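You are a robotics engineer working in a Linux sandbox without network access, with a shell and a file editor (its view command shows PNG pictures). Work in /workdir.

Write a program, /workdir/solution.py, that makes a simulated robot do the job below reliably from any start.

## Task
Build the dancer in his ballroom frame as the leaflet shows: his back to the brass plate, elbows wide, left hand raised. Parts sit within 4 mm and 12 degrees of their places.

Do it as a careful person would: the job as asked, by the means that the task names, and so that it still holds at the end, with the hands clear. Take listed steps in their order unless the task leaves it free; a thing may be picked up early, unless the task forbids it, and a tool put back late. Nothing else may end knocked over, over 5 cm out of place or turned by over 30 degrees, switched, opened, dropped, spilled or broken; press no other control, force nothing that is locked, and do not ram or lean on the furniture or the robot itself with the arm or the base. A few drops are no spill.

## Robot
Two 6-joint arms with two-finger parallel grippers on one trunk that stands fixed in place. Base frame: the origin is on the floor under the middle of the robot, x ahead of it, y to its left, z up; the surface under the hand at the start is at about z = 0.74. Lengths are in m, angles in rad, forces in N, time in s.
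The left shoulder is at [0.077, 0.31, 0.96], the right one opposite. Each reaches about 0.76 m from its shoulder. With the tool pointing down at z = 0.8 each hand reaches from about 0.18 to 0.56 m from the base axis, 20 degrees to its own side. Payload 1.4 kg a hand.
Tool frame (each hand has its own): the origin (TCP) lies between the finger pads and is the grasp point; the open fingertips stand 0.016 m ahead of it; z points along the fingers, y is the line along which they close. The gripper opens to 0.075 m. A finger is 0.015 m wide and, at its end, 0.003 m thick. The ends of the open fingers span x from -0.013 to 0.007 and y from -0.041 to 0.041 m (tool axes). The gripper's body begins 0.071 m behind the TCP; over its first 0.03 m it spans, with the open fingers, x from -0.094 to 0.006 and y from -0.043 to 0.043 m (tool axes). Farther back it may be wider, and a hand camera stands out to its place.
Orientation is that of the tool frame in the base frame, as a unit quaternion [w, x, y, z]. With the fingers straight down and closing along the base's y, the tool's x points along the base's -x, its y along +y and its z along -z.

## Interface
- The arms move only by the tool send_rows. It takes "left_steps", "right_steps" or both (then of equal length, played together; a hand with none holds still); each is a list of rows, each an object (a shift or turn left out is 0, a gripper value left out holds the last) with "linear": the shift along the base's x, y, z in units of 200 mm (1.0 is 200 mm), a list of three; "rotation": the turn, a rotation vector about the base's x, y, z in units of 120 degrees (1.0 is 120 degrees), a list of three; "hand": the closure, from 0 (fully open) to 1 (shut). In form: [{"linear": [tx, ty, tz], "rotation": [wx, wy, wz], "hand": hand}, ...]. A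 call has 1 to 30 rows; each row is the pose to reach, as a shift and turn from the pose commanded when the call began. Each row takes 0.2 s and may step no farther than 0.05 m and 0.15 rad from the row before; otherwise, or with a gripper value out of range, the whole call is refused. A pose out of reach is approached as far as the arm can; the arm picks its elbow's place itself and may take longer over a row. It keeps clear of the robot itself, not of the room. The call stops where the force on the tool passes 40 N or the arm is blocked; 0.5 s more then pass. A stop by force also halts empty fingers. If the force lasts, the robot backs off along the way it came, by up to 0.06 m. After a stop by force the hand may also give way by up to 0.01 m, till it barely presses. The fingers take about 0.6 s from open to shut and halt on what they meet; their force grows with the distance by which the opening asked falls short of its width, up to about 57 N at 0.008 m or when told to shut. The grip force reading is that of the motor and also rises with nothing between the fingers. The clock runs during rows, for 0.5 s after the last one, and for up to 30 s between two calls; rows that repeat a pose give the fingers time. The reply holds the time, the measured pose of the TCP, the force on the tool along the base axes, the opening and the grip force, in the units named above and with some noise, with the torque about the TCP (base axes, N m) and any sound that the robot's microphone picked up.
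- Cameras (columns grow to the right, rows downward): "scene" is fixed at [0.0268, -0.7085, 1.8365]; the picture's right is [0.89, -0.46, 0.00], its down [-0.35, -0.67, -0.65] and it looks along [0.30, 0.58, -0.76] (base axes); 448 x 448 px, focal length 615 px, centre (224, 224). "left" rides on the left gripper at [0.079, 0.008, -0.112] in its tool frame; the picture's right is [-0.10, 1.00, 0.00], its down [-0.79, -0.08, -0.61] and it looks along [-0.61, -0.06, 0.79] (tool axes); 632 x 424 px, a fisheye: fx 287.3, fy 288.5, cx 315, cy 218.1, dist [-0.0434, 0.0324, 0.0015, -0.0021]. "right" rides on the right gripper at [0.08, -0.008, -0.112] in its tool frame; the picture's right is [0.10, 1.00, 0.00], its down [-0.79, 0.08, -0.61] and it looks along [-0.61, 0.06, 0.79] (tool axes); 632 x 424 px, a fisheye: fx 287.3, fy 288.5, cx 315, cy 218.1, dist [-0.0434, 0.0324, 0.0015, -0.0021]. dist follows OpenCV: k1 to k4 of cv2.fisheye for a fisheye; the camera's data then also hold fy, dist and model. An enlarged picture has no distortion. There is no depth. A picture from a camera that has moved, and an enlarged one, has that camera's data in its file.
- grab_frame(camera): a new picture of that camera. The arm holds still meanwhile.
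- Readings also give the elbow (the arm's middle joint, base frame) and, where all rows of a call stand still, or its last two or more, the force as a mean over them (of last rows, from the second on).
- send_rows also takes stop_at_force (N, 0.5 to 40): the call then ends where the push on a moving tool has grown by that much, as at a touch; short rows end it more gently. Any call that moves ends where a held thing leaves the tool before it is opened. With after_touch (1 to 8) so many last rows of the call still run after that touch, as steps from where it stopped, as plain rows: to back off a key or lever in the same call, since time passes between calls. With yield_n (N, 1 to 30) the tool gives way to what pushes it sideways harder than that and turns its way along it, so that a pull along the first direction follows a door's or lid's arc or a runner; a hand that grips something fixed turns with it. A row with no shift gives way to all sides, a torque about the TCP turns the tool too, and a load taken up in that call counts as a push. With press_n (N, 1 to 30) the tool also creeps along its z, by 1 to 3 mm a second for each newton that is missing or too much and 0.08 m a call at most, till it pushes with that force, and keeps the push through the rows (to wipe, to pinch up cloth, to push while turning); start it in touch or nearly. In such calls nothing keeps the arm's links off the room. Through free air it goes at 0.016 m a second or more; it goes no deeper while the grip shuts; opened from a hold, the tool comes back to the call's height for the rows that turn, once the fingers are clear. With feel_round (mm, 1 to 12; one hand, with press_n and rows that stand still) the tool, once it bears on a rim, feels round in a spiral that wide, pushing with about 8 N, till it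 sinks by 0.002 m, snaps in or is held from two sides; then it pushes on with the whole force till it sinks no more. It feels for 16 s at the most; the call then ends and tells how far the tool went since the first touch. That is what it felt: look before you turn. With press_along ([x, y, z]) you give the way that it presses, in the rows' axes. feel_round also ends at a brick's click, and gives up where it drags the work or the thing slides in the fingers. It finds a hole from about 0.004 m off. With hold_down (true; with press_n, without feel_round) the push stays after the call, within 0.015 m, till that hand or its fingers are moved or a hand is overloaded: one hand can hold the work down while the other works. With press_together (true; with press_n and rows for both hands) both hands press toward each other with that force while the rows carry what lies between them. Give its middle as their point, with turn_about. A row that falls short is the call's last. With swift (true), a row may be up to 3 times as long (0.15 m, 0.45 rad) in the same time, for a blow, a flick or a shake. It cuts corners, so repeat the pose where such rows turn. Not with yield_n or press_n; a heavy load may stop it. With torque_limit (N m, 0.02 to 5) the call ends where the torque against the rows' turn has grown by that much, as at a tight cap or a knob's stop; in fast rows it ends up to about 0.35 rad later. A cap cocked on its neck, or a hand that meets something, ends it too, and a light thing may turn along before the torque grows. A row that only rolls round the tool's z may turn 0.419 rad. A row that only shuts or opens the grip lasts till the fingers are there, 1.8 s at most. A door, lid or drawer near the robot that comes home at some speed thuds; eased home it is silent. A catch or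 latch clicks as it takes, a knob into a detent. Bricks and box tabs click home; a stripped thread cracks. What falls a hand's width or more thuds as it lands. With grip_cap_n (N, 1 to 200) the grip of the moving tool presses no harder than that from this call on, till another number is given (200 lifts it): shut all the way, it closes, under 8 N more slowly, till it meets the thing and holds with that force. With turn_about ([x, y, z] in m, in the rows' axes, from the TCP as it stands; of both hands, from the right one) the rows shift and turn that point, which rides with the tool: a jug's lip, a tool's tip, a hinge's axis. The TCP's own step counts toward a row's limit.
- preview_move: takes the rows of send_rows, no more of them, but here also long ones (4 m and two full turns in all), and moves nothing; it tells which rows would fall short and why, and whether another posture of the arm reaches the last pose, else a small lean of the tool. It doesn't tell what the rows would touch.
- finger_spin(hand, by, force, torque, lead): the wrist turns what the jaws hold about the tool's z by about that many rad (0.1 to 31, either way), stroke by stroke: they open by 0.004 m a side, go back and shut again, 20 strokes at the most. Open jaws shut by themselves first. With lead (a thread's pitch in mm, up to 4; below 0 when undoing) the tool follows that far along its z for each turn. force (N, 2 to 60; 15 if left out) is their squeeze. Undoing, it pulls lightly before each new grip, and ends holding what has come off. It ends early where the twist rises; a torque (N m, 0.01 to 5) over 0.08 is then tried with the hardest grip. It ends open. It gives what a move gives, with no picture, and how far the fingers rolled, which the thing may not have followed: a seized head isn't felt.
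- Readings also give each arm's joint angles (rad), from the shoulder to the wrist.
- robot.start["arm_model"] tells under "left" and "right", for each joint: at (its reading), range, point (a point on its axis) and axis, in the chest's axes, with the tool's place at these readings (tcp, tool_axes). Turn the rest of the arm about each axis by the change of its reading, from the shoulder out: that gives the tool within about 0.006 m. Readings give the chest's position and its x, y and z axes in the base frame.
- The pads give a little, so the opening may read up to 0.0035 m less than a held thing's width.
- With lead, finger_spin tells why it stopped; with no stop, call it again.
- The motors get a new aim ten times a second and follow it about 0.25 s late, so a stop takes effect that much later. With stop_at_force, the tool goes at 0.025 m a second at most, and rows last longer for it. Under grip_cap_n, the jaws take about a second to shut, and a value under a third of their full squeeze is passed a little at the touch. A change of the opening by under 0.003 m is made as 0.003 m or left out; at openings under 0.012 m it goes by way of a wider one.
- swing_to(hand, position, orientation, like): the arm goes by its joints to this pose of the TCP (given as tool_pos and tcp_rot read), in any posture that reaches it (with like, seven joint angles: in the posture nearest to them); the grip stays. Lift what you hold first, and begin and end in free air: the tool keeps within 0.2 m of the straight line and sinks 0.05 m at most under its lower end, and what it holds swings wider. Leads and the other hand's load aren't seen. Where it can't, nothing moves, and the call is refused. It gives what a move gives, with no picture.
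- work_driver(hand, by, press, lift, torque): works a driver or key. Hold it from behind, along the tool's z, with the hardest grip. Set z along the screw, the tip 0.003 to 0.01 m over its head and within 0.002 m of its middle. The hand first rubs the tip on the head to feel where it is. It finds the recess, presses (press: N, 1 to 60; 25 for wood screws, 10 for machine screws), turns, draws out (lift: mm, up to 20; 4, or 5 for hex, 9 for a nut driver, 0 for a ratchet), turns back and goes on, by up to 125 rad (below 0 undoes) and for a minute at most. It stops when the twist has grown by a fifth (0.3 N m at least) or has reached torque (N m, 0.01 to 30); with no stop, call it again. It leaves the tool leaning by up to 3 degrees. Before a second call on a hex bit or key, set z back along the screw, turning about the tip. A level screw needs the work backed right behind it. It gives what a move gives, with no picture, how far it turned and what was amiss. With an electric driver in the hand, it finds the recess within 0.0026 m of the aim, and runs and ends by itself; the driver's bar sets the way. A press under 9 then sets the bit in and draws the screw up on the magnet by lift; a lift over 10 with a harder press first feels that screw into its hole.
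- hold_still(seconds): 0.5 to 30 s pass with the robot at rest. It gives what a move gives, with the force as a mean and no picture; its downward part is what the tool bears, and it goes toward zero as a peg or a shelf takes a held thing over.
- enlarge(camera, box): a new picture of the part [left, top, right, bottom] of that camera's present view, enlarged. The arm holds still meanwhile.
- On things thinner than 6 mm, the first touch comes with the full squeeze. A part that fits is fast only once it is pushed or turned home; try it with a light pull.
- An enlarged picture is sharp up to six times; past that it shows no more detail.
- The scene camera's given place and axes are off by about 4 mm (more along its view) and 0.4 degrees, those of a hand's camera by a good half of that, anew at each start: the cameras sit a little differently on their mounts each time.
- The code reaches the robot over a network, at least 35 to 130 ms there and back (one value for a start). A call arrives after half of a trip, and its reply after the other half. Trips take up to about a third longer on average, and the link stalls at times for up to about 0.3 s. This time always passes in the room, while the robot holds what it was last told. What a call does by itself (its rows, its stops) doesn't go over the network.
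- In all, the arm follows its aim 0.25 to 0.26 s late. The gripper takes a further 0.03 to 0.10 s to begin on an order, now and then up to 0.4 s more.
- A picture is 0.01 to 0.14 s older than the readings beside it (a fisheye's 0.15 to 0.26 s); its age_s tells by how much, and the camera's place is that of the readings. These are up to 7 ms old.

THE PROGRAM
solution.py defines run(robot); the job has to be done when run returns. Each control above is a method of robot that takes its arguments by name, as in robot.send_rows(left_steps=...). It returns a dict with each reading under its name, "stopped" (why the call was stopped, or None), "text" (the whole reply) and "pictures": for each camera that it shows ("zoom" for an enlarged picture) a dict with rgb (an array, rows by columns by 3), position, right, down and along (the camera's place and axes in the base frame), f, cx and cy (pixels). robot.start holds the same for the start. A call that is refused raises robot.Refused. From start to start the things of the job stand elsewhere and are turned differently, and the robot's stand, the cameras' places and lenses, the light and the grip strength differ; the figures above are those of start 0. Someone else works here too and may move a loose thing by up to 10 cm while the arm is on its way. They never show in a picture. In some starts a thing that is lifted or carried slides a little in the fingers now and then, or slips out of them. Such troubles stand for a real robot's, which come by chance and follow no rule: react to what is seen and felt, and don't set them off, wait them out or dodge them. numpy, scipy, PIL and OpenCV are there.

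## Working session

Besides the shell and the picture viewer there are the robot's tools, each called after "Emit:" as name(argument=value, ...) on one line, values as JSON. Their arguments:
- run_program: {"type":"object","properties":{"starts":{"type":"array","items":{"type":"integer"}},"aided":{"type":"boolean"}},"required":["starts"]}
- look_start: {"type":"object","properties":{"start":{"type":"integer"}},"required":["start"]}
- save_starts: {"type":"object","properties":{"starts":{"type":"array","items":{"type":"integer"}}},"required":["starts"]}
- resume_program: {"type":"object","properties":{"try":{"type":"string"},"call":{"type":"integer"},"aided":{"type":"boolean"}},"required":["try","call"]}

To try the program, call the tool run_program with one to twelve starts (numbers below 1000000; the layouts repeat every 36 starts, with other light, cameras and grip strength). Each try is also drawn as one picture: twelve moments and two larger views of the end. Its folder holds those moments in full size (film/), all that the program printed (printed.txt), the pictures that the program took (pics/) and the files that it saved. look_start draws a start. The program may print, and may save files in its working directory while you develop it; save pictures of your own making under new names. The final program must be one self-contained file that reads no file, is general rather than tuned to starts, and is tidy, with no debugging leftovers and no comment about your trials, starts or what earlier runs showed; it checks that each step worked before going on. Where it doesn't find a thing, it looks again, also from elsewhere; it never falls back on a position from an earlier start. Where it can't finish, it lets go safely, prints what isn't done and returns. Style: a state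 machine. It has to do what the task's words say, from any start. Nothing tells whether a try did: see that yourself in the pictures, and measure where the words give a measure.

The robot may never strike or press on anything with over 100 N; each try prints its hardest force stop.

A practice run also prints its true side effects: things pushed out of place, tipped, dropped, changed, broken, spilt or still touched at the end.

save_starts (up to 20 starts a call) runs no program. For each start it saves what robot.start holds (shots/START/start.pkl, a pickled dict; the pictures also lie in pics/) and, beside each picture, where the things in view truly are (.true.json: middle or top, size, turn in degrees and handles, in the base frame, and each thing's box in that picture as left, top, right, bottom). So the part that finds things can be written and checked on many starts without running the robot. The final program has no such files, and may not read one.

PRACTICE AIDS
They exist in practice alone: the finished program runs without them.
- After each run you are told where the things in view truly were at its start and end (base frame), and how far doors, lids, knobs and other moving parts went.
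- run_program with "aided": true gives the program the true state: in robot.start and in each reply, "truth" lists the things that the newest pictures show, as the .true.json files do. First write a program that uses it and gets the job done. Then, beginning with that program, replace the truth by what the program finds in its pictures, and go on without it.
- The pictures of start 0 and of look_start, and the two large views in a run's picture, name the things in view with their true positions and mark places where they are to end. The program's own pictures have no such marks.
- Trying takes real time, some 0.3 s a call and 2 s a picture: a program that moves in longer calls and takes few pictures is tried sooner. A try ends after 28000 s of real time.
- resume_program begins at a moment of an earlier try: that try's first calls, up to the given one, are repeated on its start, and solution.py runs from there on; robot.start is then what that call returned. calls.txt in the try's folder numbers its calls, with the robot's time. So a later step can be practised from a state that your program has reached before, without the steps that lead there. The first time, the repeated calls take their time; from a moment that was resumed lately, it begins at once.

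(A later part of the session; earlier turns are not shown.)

```bash
cd /workdir; wc -l dev/*.py; cat solution.py
```

```text
   165 dev/a_geom.py
   241 dev/b_shape.py
   312 dev/c_vision.py
   130 dev/d_parts.py
    60 dev/dbg.py
    41 dev/drive.py
    13 dev/e1.py
   162 dev/e_belief.py
     6 dev/ed.py
    77 dev/ex.py
    98 dev/f_space.py
    35 dev/fp.py
   155 dev/g_arm.py
   287 dev/h_room.py
   216 dev/i_match.py
   345 dev/j_find.py
   365 dev/k_plan.py
    33 dev/kin0.py
   468 dev/l_job.py
    26 dev/m_arm.py
    15 dev/m_body.py
    19 dev/m_chest.py
    29 dev/m_grip.py
    13 dev/m_pelvis.py
    30 dev/m_rest.py
    19 dev/m_rest2.py
    27 dev/m_room.py
    16 dev/m_scap.py
     8 dev/m_shoe.py
    17 dev/mod.py
   118 dev/p1.py
    15 dev/pc.py
    23 dev/s1.py
     8 dev/s2.py
    51 dev/sfit.py
    11 dev/sheet.py
     5 dev/show.py
    24 dev/sm.py
    22 dev/sv.py
    19 dev/t1.py
    16 dev/t10.py
    17 dev/t11.py
    13 dev/t12.py
    23 dev/t13.py
     8 dev/t14.py
    35 dev/t15.py
     5 dev/t16.py
    21 dev/t17.py
    23 dev/t18.py
    17 dev/t19.py
    21 dev/t2.py
    18 dev/t20.py
    11 dev/t3.py
     9 dev/t4.py
    49 dev/t5.py
     9 dev/t6.py
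     7 dev/t7.py
     9 dev/t8.py
    31 dev/t9.py
    15 dev/tab.py
    13 dev/u1.py
    36 dev/viz.py
     7 dev/vs.py
  4137 total
import os
os.environ['OMP_NUM_THREADS']=os.environ['OPENBLAS_NUM_THREADS']='1'
import sys;sys.path.insert(0,'/workdir/dev')
import drive
def run(robot):
    drive.drive(robot,cap=4200,skip=('shoe','shin','thigh'),stop=lambda J,name:J.setbacks>4 or J.grips>6)
```

```bash
cd /workdir/dev; cat l_job.py
```

```text
from k_plan import *


# ---------------------------------------------------------------- the job

MOST_SETBACKS, MOST_GRIPS, MOST_SEARCHES, MOST_REVIEWS = 12, 12, 3, 4    # for one step; the reviews for the whole job
LIGHT_GRIP = 6    # N
TILTS = np.array([(0, 0, 0), (1, 0, 0), (-1, 0, 0), (0, 1, 0), (0, -1, 0), (0, 0, 0)]) * 1.5 * DEG


class Job:
    """A state machine. Each state does one thing, checks it, and gives the next state."""

    def __init__(self, robot):
        self.room = Room(robot)
        self.finder, self.planner = Finder(self.room), Planner(self.room)
        self.built, self.part, self.plan = {}, None, None
        self.at_peg, self.reviewed, self.reviews = False, False, 0
        self.take_up(STEPS[0])

    def run(self):
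        state = self.survey
        while state:
            state = self.advance(state)

    def advance(self, state):
        try:
            return state()
        except Setback as setback:
            print(f'{self.step.name}: {setback}')
            self.setbacks += 1
            return self.recover if self.setbacks <= MOST_SETBACKS else self.finish

    # ------------------------------------------------------------ helpers

    @property
    def arm(self):
        return self.plan.arm

    @property
    def bearer(self):
        return self.built.get(self.step.bearer, self.room.plinth)

    @property
    def seat(self):
        return self.bearer.pose @ self.plan.goal

    @property
    def depth(self):
        """How far the mouth of the hole is below the tip of the peg."""
        return self.step.length - self.off_seat()[2]

    def take_up(self, step):
        self.step, self.avoid = step, []
        self.setbacks = self.grips = self.searches = self.looks = 0

    def tool_at(self, height, aside=0, turned=(0, 0, 0)):
        """The tool's pose in which the held part is that high above its seat."""
        return self.seat @ pose(turn(turned), height * EZ + aside) @ inverse(self.part.T)

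    def off_seat(self):
        """How the part is shifted and turned from its seat."""
        return twist(inverse(self.seat) @ self.part.pose)

    def has_slid(self):
        shift, angle = gap(inverse(self.part.T), self.plan.hold)
        return shift > 3.5 * MM or angle > 7 * DEG

    def take_stock(self, arm):
        before = self.room.plinth.pose
        self.finder.take_stock(arm, [])
        shift, angle = gap(before, self.room.plinth.pose)
        if shift > 10 * MM or angle > 6 * DEG:
            raise Setback('the plinth has moved')

    def go(self, tool):
        """Takes the working hand to a pose; it looks around before it leaves the open."""
        arm, other = self.arm, self.arm.other
        crossed = (tool - other.tool)[1, 3] * BASE[arm.side][1] < 0
        if not other.held and gap(arm.tool, tool)[0] > 0.1 and (crossed or gap(other.tool, tool)[0] < 0.22):
            self.room.dismiss(other)
        self.room.travel(arm, tool, make_way=not other.held)
        self.take_stock(arm)
        arm.home_in(tool, 2.5 * MM)

    def watch(self, points, work, dislike=None):
        """Sets the other arm's camera to see the points, best from across the working arm's view."""
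        room, watcher = self.room, self.arm.other
        own = unit((work[0] @ self.arm.camera)[:3, 3] - points.mean(0))
        dislike = dislike or (lambda ways: 4 * (ways @ own) ** 2 + 2 * np.abs(ways[:, 2] - 0.4))
        if room.visit(watcher, points, 0.26, dislike, work, self.part):
            self.take_stock(watcher)
        else:
            room.park(watcher)

    def watch_part(self, work, dislike=None):
        self.watch(apply(self.part.pose, self.part.shape.skin(self.part.shape.radius / 2)[0]), work, dislike)

    def look(self, point, width):
        """Enlarged pictures of a place from each hand that faces it."""
        return [self.room.snap(arm, point, width) for arm in self.room.arms if arm.faces(point)]

    def look_at_part(self):
        return self.look(self.part.middle, 2.2 * self.part.shape.radius + 30 * MM)

    def look_at_peg(self, reach):
        """Learns how the held part stands to the figure."""
        room, part = self.room, self.part
        tip = apply(self.seat, self.step.length * EZ)
        points = np.concatenate([apply(part.pose, part.shape.hull), [tip - 0.03 * EZ]])
        middle = (points.min(0) + points.max(0)) / 2
        pictures = self.look(middle, 2 * np.linalg.norm(points - middle, axis=1).max() + 25 * MM)
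        near = [thing for thing in self.built.values() if thing is self.bearer or np.linalg.norm(thing.middle - tip) < 0.08]
        room.belief.loosen(part, part.scatter(0.2 * reach, 0.05 * reach, 2 * reach, 6 * reach, self.arm.tool[:3, 1]))
        room.belief.loosen(room.plinth, room.plinth.scatter(0.1 * reach, 0, 0, reach))
        verdict = room.observe(pictures, [part, room.plinth] + near + self.arm.fingers, reach)
        print('   peg',len(pictures),' '.join(f'{t.kind[:6]}:{v:.2f}' for t,v in verdict.items() if v is not None),'off',self.off_seat()*1000,'hold',twist(inverse(self.plan.hold)@inverse(part.T))*1000) #DBG
        if min(verdict[part] or 0, verdict[self.bearer] or 0) < 0.35:
            raise Setback('the part or its peg is not where it should be')

    def look_from_both_sides(self, points, distance):
        """Sets both cameras to see the points, from other sides than the present ones."""
        room, middle = self.room, points.mean(0)
        earlier = [unit((arm.tool @ arm.camera)[:3, 3] - middle) for arm in room.arms]
        for arm in room.arms:
            if room.visit(arm, points, distance, lambda ways: 2 * np.abs(ways[:, 2] - 0.35) + crowding(ways, earlier, 0.9), subject=self.part):
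                earlier.append(unit((arm.tool @ arm.camera)[:3, 3] - middle))
                self.finder.take_stock(arm, [])

    def feel(self, aside, yaw):
        """Presses the part gently on the peg's tip; gives how deep it got."""
        for force in (1, 2):
            self.arm.press_down(self.tool_at(self.step.length - 2 * MM, aside, yaw * EZ), force, (6 + 4 * force) * MM)
            print('   feel',aside[:2]*1000,'%.1f'%(yaw/DEG),force,(self.off_seat()-np.r_[0,0,self.step.length,0,0,0])*1000) #DBG
            if not 3.3 * MM < self.depth < ON_PEG:
                break
        return self.depth

    def threaded(self):
        """Whether the hole has found the peg; where it feels so, a look has to bear that out."""
        if self.depth >= ON_PEG:
            self.look_at_peg(4 * MM)
        return self.depth >= ON_PEG - 0.5 * MM

    def close_on(self, arm, part, hold):
        """Shuts the fingers; tells whether they met the part."""
        arm.grip(0)
        print('   width %.1f %.1f'%(self.plan.width*1000,arm.opening*1000),'miss',twist(inverse(part.pose@hold)@arm.tool)*1000) #DBG
        if not max(self.plan.width - 6 * MM, EMPTY) < arm.opening < self.plan.width + 3 * MM:
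            return False
        miss = apply(inverse(arm.tool), (part.pose @ hold)[:3, 3]) * [1, 0, 1]
        arm.held = part
        self.room.assume(part, arm.tool @ pose(position=miss) @ inverse(hold), arm.hand)
        return True

    def let_go(self, arm, wider):
        arm.held = None
        arm.grip(arm.opening + 1.5 * MM + wider)
        arm.glide(backed(arm.tool, BACK_OFF), 8 * MM)

    # ------------------------------------------------------------ states

    def survey(self):
        self.finder.survey()
        return self.seek if self.finder.missing else self.choose

    def choose(self):
        """Takes up the leaflet's next step, with the part that is easiest to bring."""
        step = next((step for step in STEPS if step.name not in self.built), None)
        self.part = self.plan = None
        if step is None:
            return self.finish if self.reviewed or self.reviews >= MOST_REVIEWS else self.review
        if step is not self.step:
            self.take_up(step)
        loose = [part for part in self.room.loose if part.kind == step.kind]
        if not loose or self.room.lost or self.finder.plinth_lost:
            return self.seek
        plans = list(filter(None, [self.planner.plan(part, step, self.bearer, self.avoid) for part in loose]))
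        if not plans:
            raise Setback('no hand can take the part')
        self.plan = min(plans, key=lambda plan: plan.cost)
        self.part = self.plan.part
        return self.approach

    def decide(self):
        """Plans the part's next move from where it is now."""
        plan = self.planner.plan(self.part, self.step, self.bearer, self.avoid)
        if plan is None:
            raise Setback('no way is known to bring the part to its peg')
        self.plan = plan
        if self.arm.held is not self.part:
            return self.approach if self.grips < MOST_GRIPS else self.finish
        return {'seat': self.carry, 'table': self.put_down, 'air': self.offer}[plan.way]

    def approach(self):
        """Brings the open hand before the part, and looks at it closely."""
        room, arm, part = self.room, self.arm, self.part
        tool = part.pose @ self.plan.hold
        room.withdraw(arm)
        arm.grip(self.plan.opening)
        self.go(backed(tool, BACK_OFF))
        if not room.holder(part):
            self.watch_part([tool, backed(tool, BACK_OFF), shifted(tool, LIFT * EZ)])
        if not self.finder.examine(part, self.look_at_part(), variants(part.kind)):
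            self.part = part if room.holder(part) else room.remove(part)
            raise Setback('the part is not where it was')
        shift, angle = gap(tool, part.pose @ self.plan.hold)
        if shift < 6 * MM and angle < 10 * DEG:
            return self.take
        self.grips += 0.5
        return self.decide

    def take(self):
        """Closes the fingers on the part, and frees it from the table or from the other hand."""
        room, arm, part, plan = self.room, self.arm, self.part, self.plan
        giver = room.holder(part)
        self.grips += 1
        arm.home_in(backed(part.pose @ plan.hold, 16 * MM), 2 * MM)
        room.observe(self.look_at_part(), [part] + arm.fingers, 3 * MM)
        arm.home_in(backed(part.pose @ plan.hold, 16 * MM), 2 * MM)
        arm.glide(part.pose @ plan.hold, 4 * MM, free=False)
        if not self.close_on(arm, part, plan.hold):
            self.avoid.append((arm, plan.hold))
            self.let_go(arm, max(plan.opening - arm.opening, 6 * MM))
            raise Setback('the fingers missed the part')
        if giver:
            self.let_go(giver, 8 * MM)
        else:
            arm.glide(shifted(arm.tool, LIFT * EZ), 5 * MM)
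        return self.gauge

    def gauge(self):
        """Measures how the part sits in the fingers."""
        part = self.part
        if not self.arm.other.faces(part.middle):
            self.watch_part([self.arm.tool])
        pictures = self.look_at_part()
        seen = self.finder.examine(part, pictures, variants(part.kind))
        if seen and part.kind in ROUND and hole_turn(part.shape, part.pose, pictures) is None:
            self.watch_part([self.arm.tool], lambda ways: 6 * (0.8 - np.abs(ways @ part.pose[:3, 2])).clip(0))
            seen = self.finder.examine(part, self.look_at_part(), variants(part.kind))
        if not seen:
            raise Setback('the part is not to be seen in the fingers')
        return self.decide

    def put_down(self):
        """Sets the part on a free place of the table."""
        room, arm, part = self.room, self.arm, self.part
        self.go(shifted(self.plan.goal, LIFT * EZ) @ inverse(part.T))
        room.belief.loosen(part, part.scatter(*GRIP_PLAY, arm.tool[:3, 1]))
        room.observe(self.look_at_part(), [part] + arm.fingers, 4 * MM)
        arm.glide(shifted(self.plan.goal, 4 * MM * EZ) @ inverse(part.T))
        arm.glide(shifted(self.plan.goal, -2 * MM * EZ) @ inverse(part.T), 2 * MM, free=False)
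        print('   down',twist(inverse(self.plan.goal)@part.pose)*1000) #DBG
        room.assume(part, self.plan.goal, room.mat_near(part.middle))
        self.let_go(arm, 11 * MM)
        return self.decide if part.kind == self.step.kind and self.step.name not in self.built else self.choose

    def offer(self):
        """Holds the part out for the other hand."""
        self.room.dismiss(self.arm.other)
        self.go(self.plan.goal @ inverse(self.part.T))
        return self.decide

    def carry(self):
        """Brings the part above its peg."""
        step, plan = self.step, self.plan
        if plan.goal[2, 2] < 0:
            plan.goal, plan.hold = plan.goal @ RING_FLIP, RING_FLIP @ plan.hold
            self.room.assume(self.part, self.part.pose @ RING_FLIP, self.arm.hand)
        self.go(self.tool_at(step.length + STAND_OFF))
        work = [self.tool_at(step.length + h) for h in (3 * MM, STAND_OFF)] + [backed(self.tool_at(plan.release), d) for d in (0, BACK_OFF)]
        self.watch(apply(self.seat, np.concatenate([ring(square(0.006), step.length + h) for h in (-0.006, 0.002, 0.008)])), work)
        self.look_at_peg(6 * MM)
        return self.gauge if self.has_slid() else self.align

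    def align(self):
        """Brings the hole just above the peg's tip, till a look no longer tells anything new."""
        self.at_peg = True
        for height in (9 * MM, 3.5 * MM, 3.5 * MM, 3.5 * MM):
            self.arm.glide(self.tool_at(self.step.length + height), 5 * MM)
            before = self.off_seat()
            print('   glided',before*1000) #DBG
            self.look_at_peg(3 * MM)
            news = self.off_seat() - before
            if height < 5 * MM and np.linalg.norm(news[:3]) < 0.7 * MM and np.linalg.norm(news[3:]) < 2 * DEG:
                break
        return self.thread

    def thread(self):
        """Lowers the hole over the peg's tip. Where the part lands on the tip, it feels around for the hole;
        where the tip enters but the square doesn't, it turns the part a little each way."""
        arm, length = self.arm, self.step.length
        for radius, turns in ((2 * MM, 3), (3.2 * MM, 8), (1.5 * MM, 8)):
            arm.home_in(self.tool_at(length + 3.5 * MM), 1.2 * MM, 3 * MM)
            arm.glide(self.tool_at(length - 6.5 * MM), 1.5 * MM, free=False)
            print('   tap',(self.off_seat()-np.r_[0,0,self.step.length,0,0,0])*1000) #DBG
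            if self.threaded():
                return self.lower
            places, depths = np.append([np.zeros(3)], ring(oval(radius, radius, count=9 if radius > 2 * MM else 6), 0), 0), []
            for aside in places:
                depths.append(self.feel(aside, 0))
                if depths[-1] > min(min(depths) + 1.4 * MM, 3 * MM):
                    break
            for yaw in np.outer((1, -1), np.arange(1, turns + 1)).ravel() * 1.5 * DEG:
                if self.threaded():
                    return self.lower
                self.feel(places[np.argmax(depths)], yaw)
            if self.threaded():
                return self.lower
            arm.glide(self.tool_at(length + 3.5 * MM), 3 * MM)
            self.look_at_peg(4 * MM)
        self.avoid.append((arm, self.plan.hold))
        raise Setback('the hole does not find the peg')

    def lower(self):
        """Guides the part down its peg in a light grip, in which it can set itself straight, and lets go.
        Where the part sticks, it is pressed and rocked."""
        room, arm, part, plan = self.room, self.arm, self.part, self.plan
        off = self.off_seat()
        if np.linalg.norm(off[:2]) > 3.5 * MM:
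            raise Setback('the part went beside its peg')
        part.put(self.seat @ untwist(off * [0, 0, 1, 1, 1, 0]), arm.hand)
        arm.grip(0, LIGHT_GRIP)
        print('   light %.1f %.1f'%(arm.opening*1000,arm.robot.last[arm.side+'_gripper_force'])) #DBG
        for tilt in TILTS:
            while (height := self.off_seat()[2]) > plan.release + 1 * MM:
                aim = max(height - 18 * MM, plan.release - 4 * MM)
                arm.glide(self.tool_at(aim), 4 * MM, free=False)
                print('   lowered',self.off_seat()*1000) #DBG
                if self.off_seat()[2] > (height + max(aim, 0)) / 2:
                    break
            if (height := self.off_seat()[2]) < plan.release + 1.5 * MM:
                break
            arm.press_down(self.tool_at(height, turned=tilt), 2.5, height - plan.release + 8 * MM)
            print('   pressed',self.off_seat()*1000) #DBG
        arm.glide(self.tool_at(max(self.off_seat()[2] - 1 * MM, 0)), 4 * MM, free=False)
        plan.hold = inverse(part.T)
        room.assume(part, self.seat, room.plinth)
        self.let_go(arm, 6 * MM)
        return self.verify

    def verify(self):
        """Checks that the part sits on its seat; if in doubt, it looks again from elsewhere."""
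        room, part = self.room, self.part
        room.belief.loosen(room.plinth, room.plinth.scatter(1.5 * MM, 0, 0, 0.02))
        figure, reach = [room.plinth] + list(self.built.values()), self.step.length * bool(self.looks)
        room.assume(part, self.seat, room.plinth)
        if not any(arm.faces(part.middle) for arm in room.arms):
            self.look_from_both_sides(apply(self.seat, part.shape.skin(part.shape.radius / 2)[0]), 0.22)
        pictures = self.look(part.middle + reach / 2 * EZ, 2.2 * part.shape.radius + reach + 45 * MM)
        room.observe(pictures, figure, 5 * MM)
        seen = self.finder.examine(part, pictures, [pose(position=height * EZ) for height in np.arange(0, max(reach, 9 * MM), 4 * MM)])
        off = self.off_seat()
        on_peg = seen and np.linalg.norm(off[:2]) < 3 * MM and np.linalg.norm(off[3:]) < 10 * DEG
        print('   verify',seen,off*1000) #DBG
        if on_peg and abs(off[2]) < 3 * MM:
            part.put(shifted(self.seat, off[2] * EZ), room.plinth)
            room.belief.restart(part, part.scatter(*SEAT_PLAY))
            room.observe(pictures, figure + [part], 2 * MM)
            print('   seated',self.off_seat()*1000,'on plinth',twist(part.T)*1000) #DBG
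            self.built[self.step.name], self.at_peg, self.reviewed = part, False, False
            return self.choose
        self.looks += 1
        if on_peg and off[2] > 0 and self.looks > 1:
            return self.press if self.grips < MOST_GRIPS else self.finish
        if self.looks % 3:
            self.look_from_both_sides(apply(self.seat, part.shape.skin(part.shape.radius / 2)[0]), 0.22)
            return self.verify
        self.part, self.at_peg = room.remove(part), False
        raise Setback('the part does not sit on its seat')

    def press(self):
        """Takes hold again of a part that has stuck on its peg."""
        arm, part, plan = self.arm, self.part, self.plan
        self.grips += 3
        self.room.withdraw(arm)
        arm.grip(plan.width + 8 * MM)
        tool = part.pose @ plan.hold
        self.go(backed(tool, BACK_OFF))
        self.watch_part([tool, backed(tool, BACK_OFF)])
        for distance in (16 * MM, 0):
            self.room.observe(self.look_at_part(), [part, self.bearer] + arm.fingers, 4 * MM)
            arm.home_in(backed(part.pose @ plan.hold, distance), 1.5 * MM, 4 * MM)
        if not self.close_on(arm, part, plan.hold):
            self.let_go(arm, max(plan.width + 6 * MM - arm.opening, 0))
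            raise Setback('the fingers missed the part')
        self.look_at_peg(4 * MM)
        return self.lower

    def review(self):
        """Looks the figure over, and takes up again the steps whose parts have come off."""
        room = self.room
        self.reviews += 1
        figure = [room.plinth] + list(self.built.values())
        points = np.concatenate([apply(thing.pose, thing.shape.hull[::6]) for thing in figure[-10:]])
        self.look_from_both_sides(points, 0.3)
        middle = (points.min(0) + points.max(0)) / 2
        verdict = room.observe(self.look(middle, 2 * np.linalg.norm(points - middle, axis=1).max() + 0.04), figure, 5 * MM, 100)
        print('   review',' '.join(f'{t.kind[:12]}:{v:.2f}' for t,v in verdict.items() if v is not None)) #DBG
        self.reviewed = True
        for step in reversed(STEPS):
            part = self.built.get(step.name)
            if part and (verdict[part] or 1) < 0.25 and not any(later.name in self.built and later.locks(step) for later in STEPS):
                print(f'the {step.name} has come off')
                room.remove(self.built.pop(step.name))
        return self.choose

    def recover(self):
        """Frees the hands after a setback, and finds out what they still hold."""
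        room = self.room
        if room.plinth is None:
            return self.survey if self.finder.missing == KIT else self.choose
        for arm in room.arms:
            if arm.held and arm.opening < EMPTY:
                part, arm.held = arm.held, None
                if self.at_peg:
                    room.assume(part, self.seat, room.plinth)
                else:
                    self.part = room.remove(part)
            elif arm.held and self.at_peg:
                arm.grip(0)
                arm.glide(shifted(arm.tool, max(self.depth + STAND_OFF / 2, 0) * EZ), 3 * MM, free=False)
                self.at_peg = False
        holder = self.part and room.holder(self.part)
        for arm in room.arms:
            room.withdraw(arm)
            if arm is not holder and not self.at_peg:
                room.dismiss(arm)
        if self.at_peg:
            return self.verify
        if holder:
            self.finder.look_at_plinth(holder.other)
            self.plan.arm = holder
            return self.gauge if self.setbacks % 3 and not self.finder.plinth_lost else self.set_aside
        return self.review if self.built and self.setbacks % 4 == 0 else self.choose

    def set_aside(self):
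        """Puts the part down, to begin its step afresh."""
        self.plan = self.planner.leave(self.part) or self.plan
        return self.put_down if self.plan.way == 'table' else self.gauge

    def seek(self):
        """Looks for what has gone astray: first around where it was last, then all over the table."""
        room, finder = self.room, self.finder
        places = [apply(inverse(room.table.T), place)[:2] for place in room.lost] + [np.zeros(2)] * finder.plinth_lost
        for place in places:
            if finder.missing or finder.plinth_lost:
                finder.comb(place - 0.14, place + 0.14)
        if finder.missing or finder.plinth_lost:
            self.searches += 1
            finder.comb(*WHOLE_AREA)
        room.lost = []
        return self.choose if self.searches < MOST_SEARCHES or not (finder.missing or finder.plinth_lost) else self.finish

    def finish(self):
        """Leaves the hands empty and clear, and tells what isn't done."""
        room = self.room
        for arm in room.arms * 2:
            try:
                if arm.held and arm.opening > EMPTY and (plan := self.planner.leave(arm.held)):
                    self.part, self.plan = arm.held, plan
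                    self.put_down()
                room.dismiss(arm)
            except Setback as setback:
                print(f'while clearing the hands: {setback}')
        undone = [step.name for step in STEPS if step.name not in self.built]
        print('Not done: ' + ', '.join(undone) if undone else 'The dancer is built.')
```

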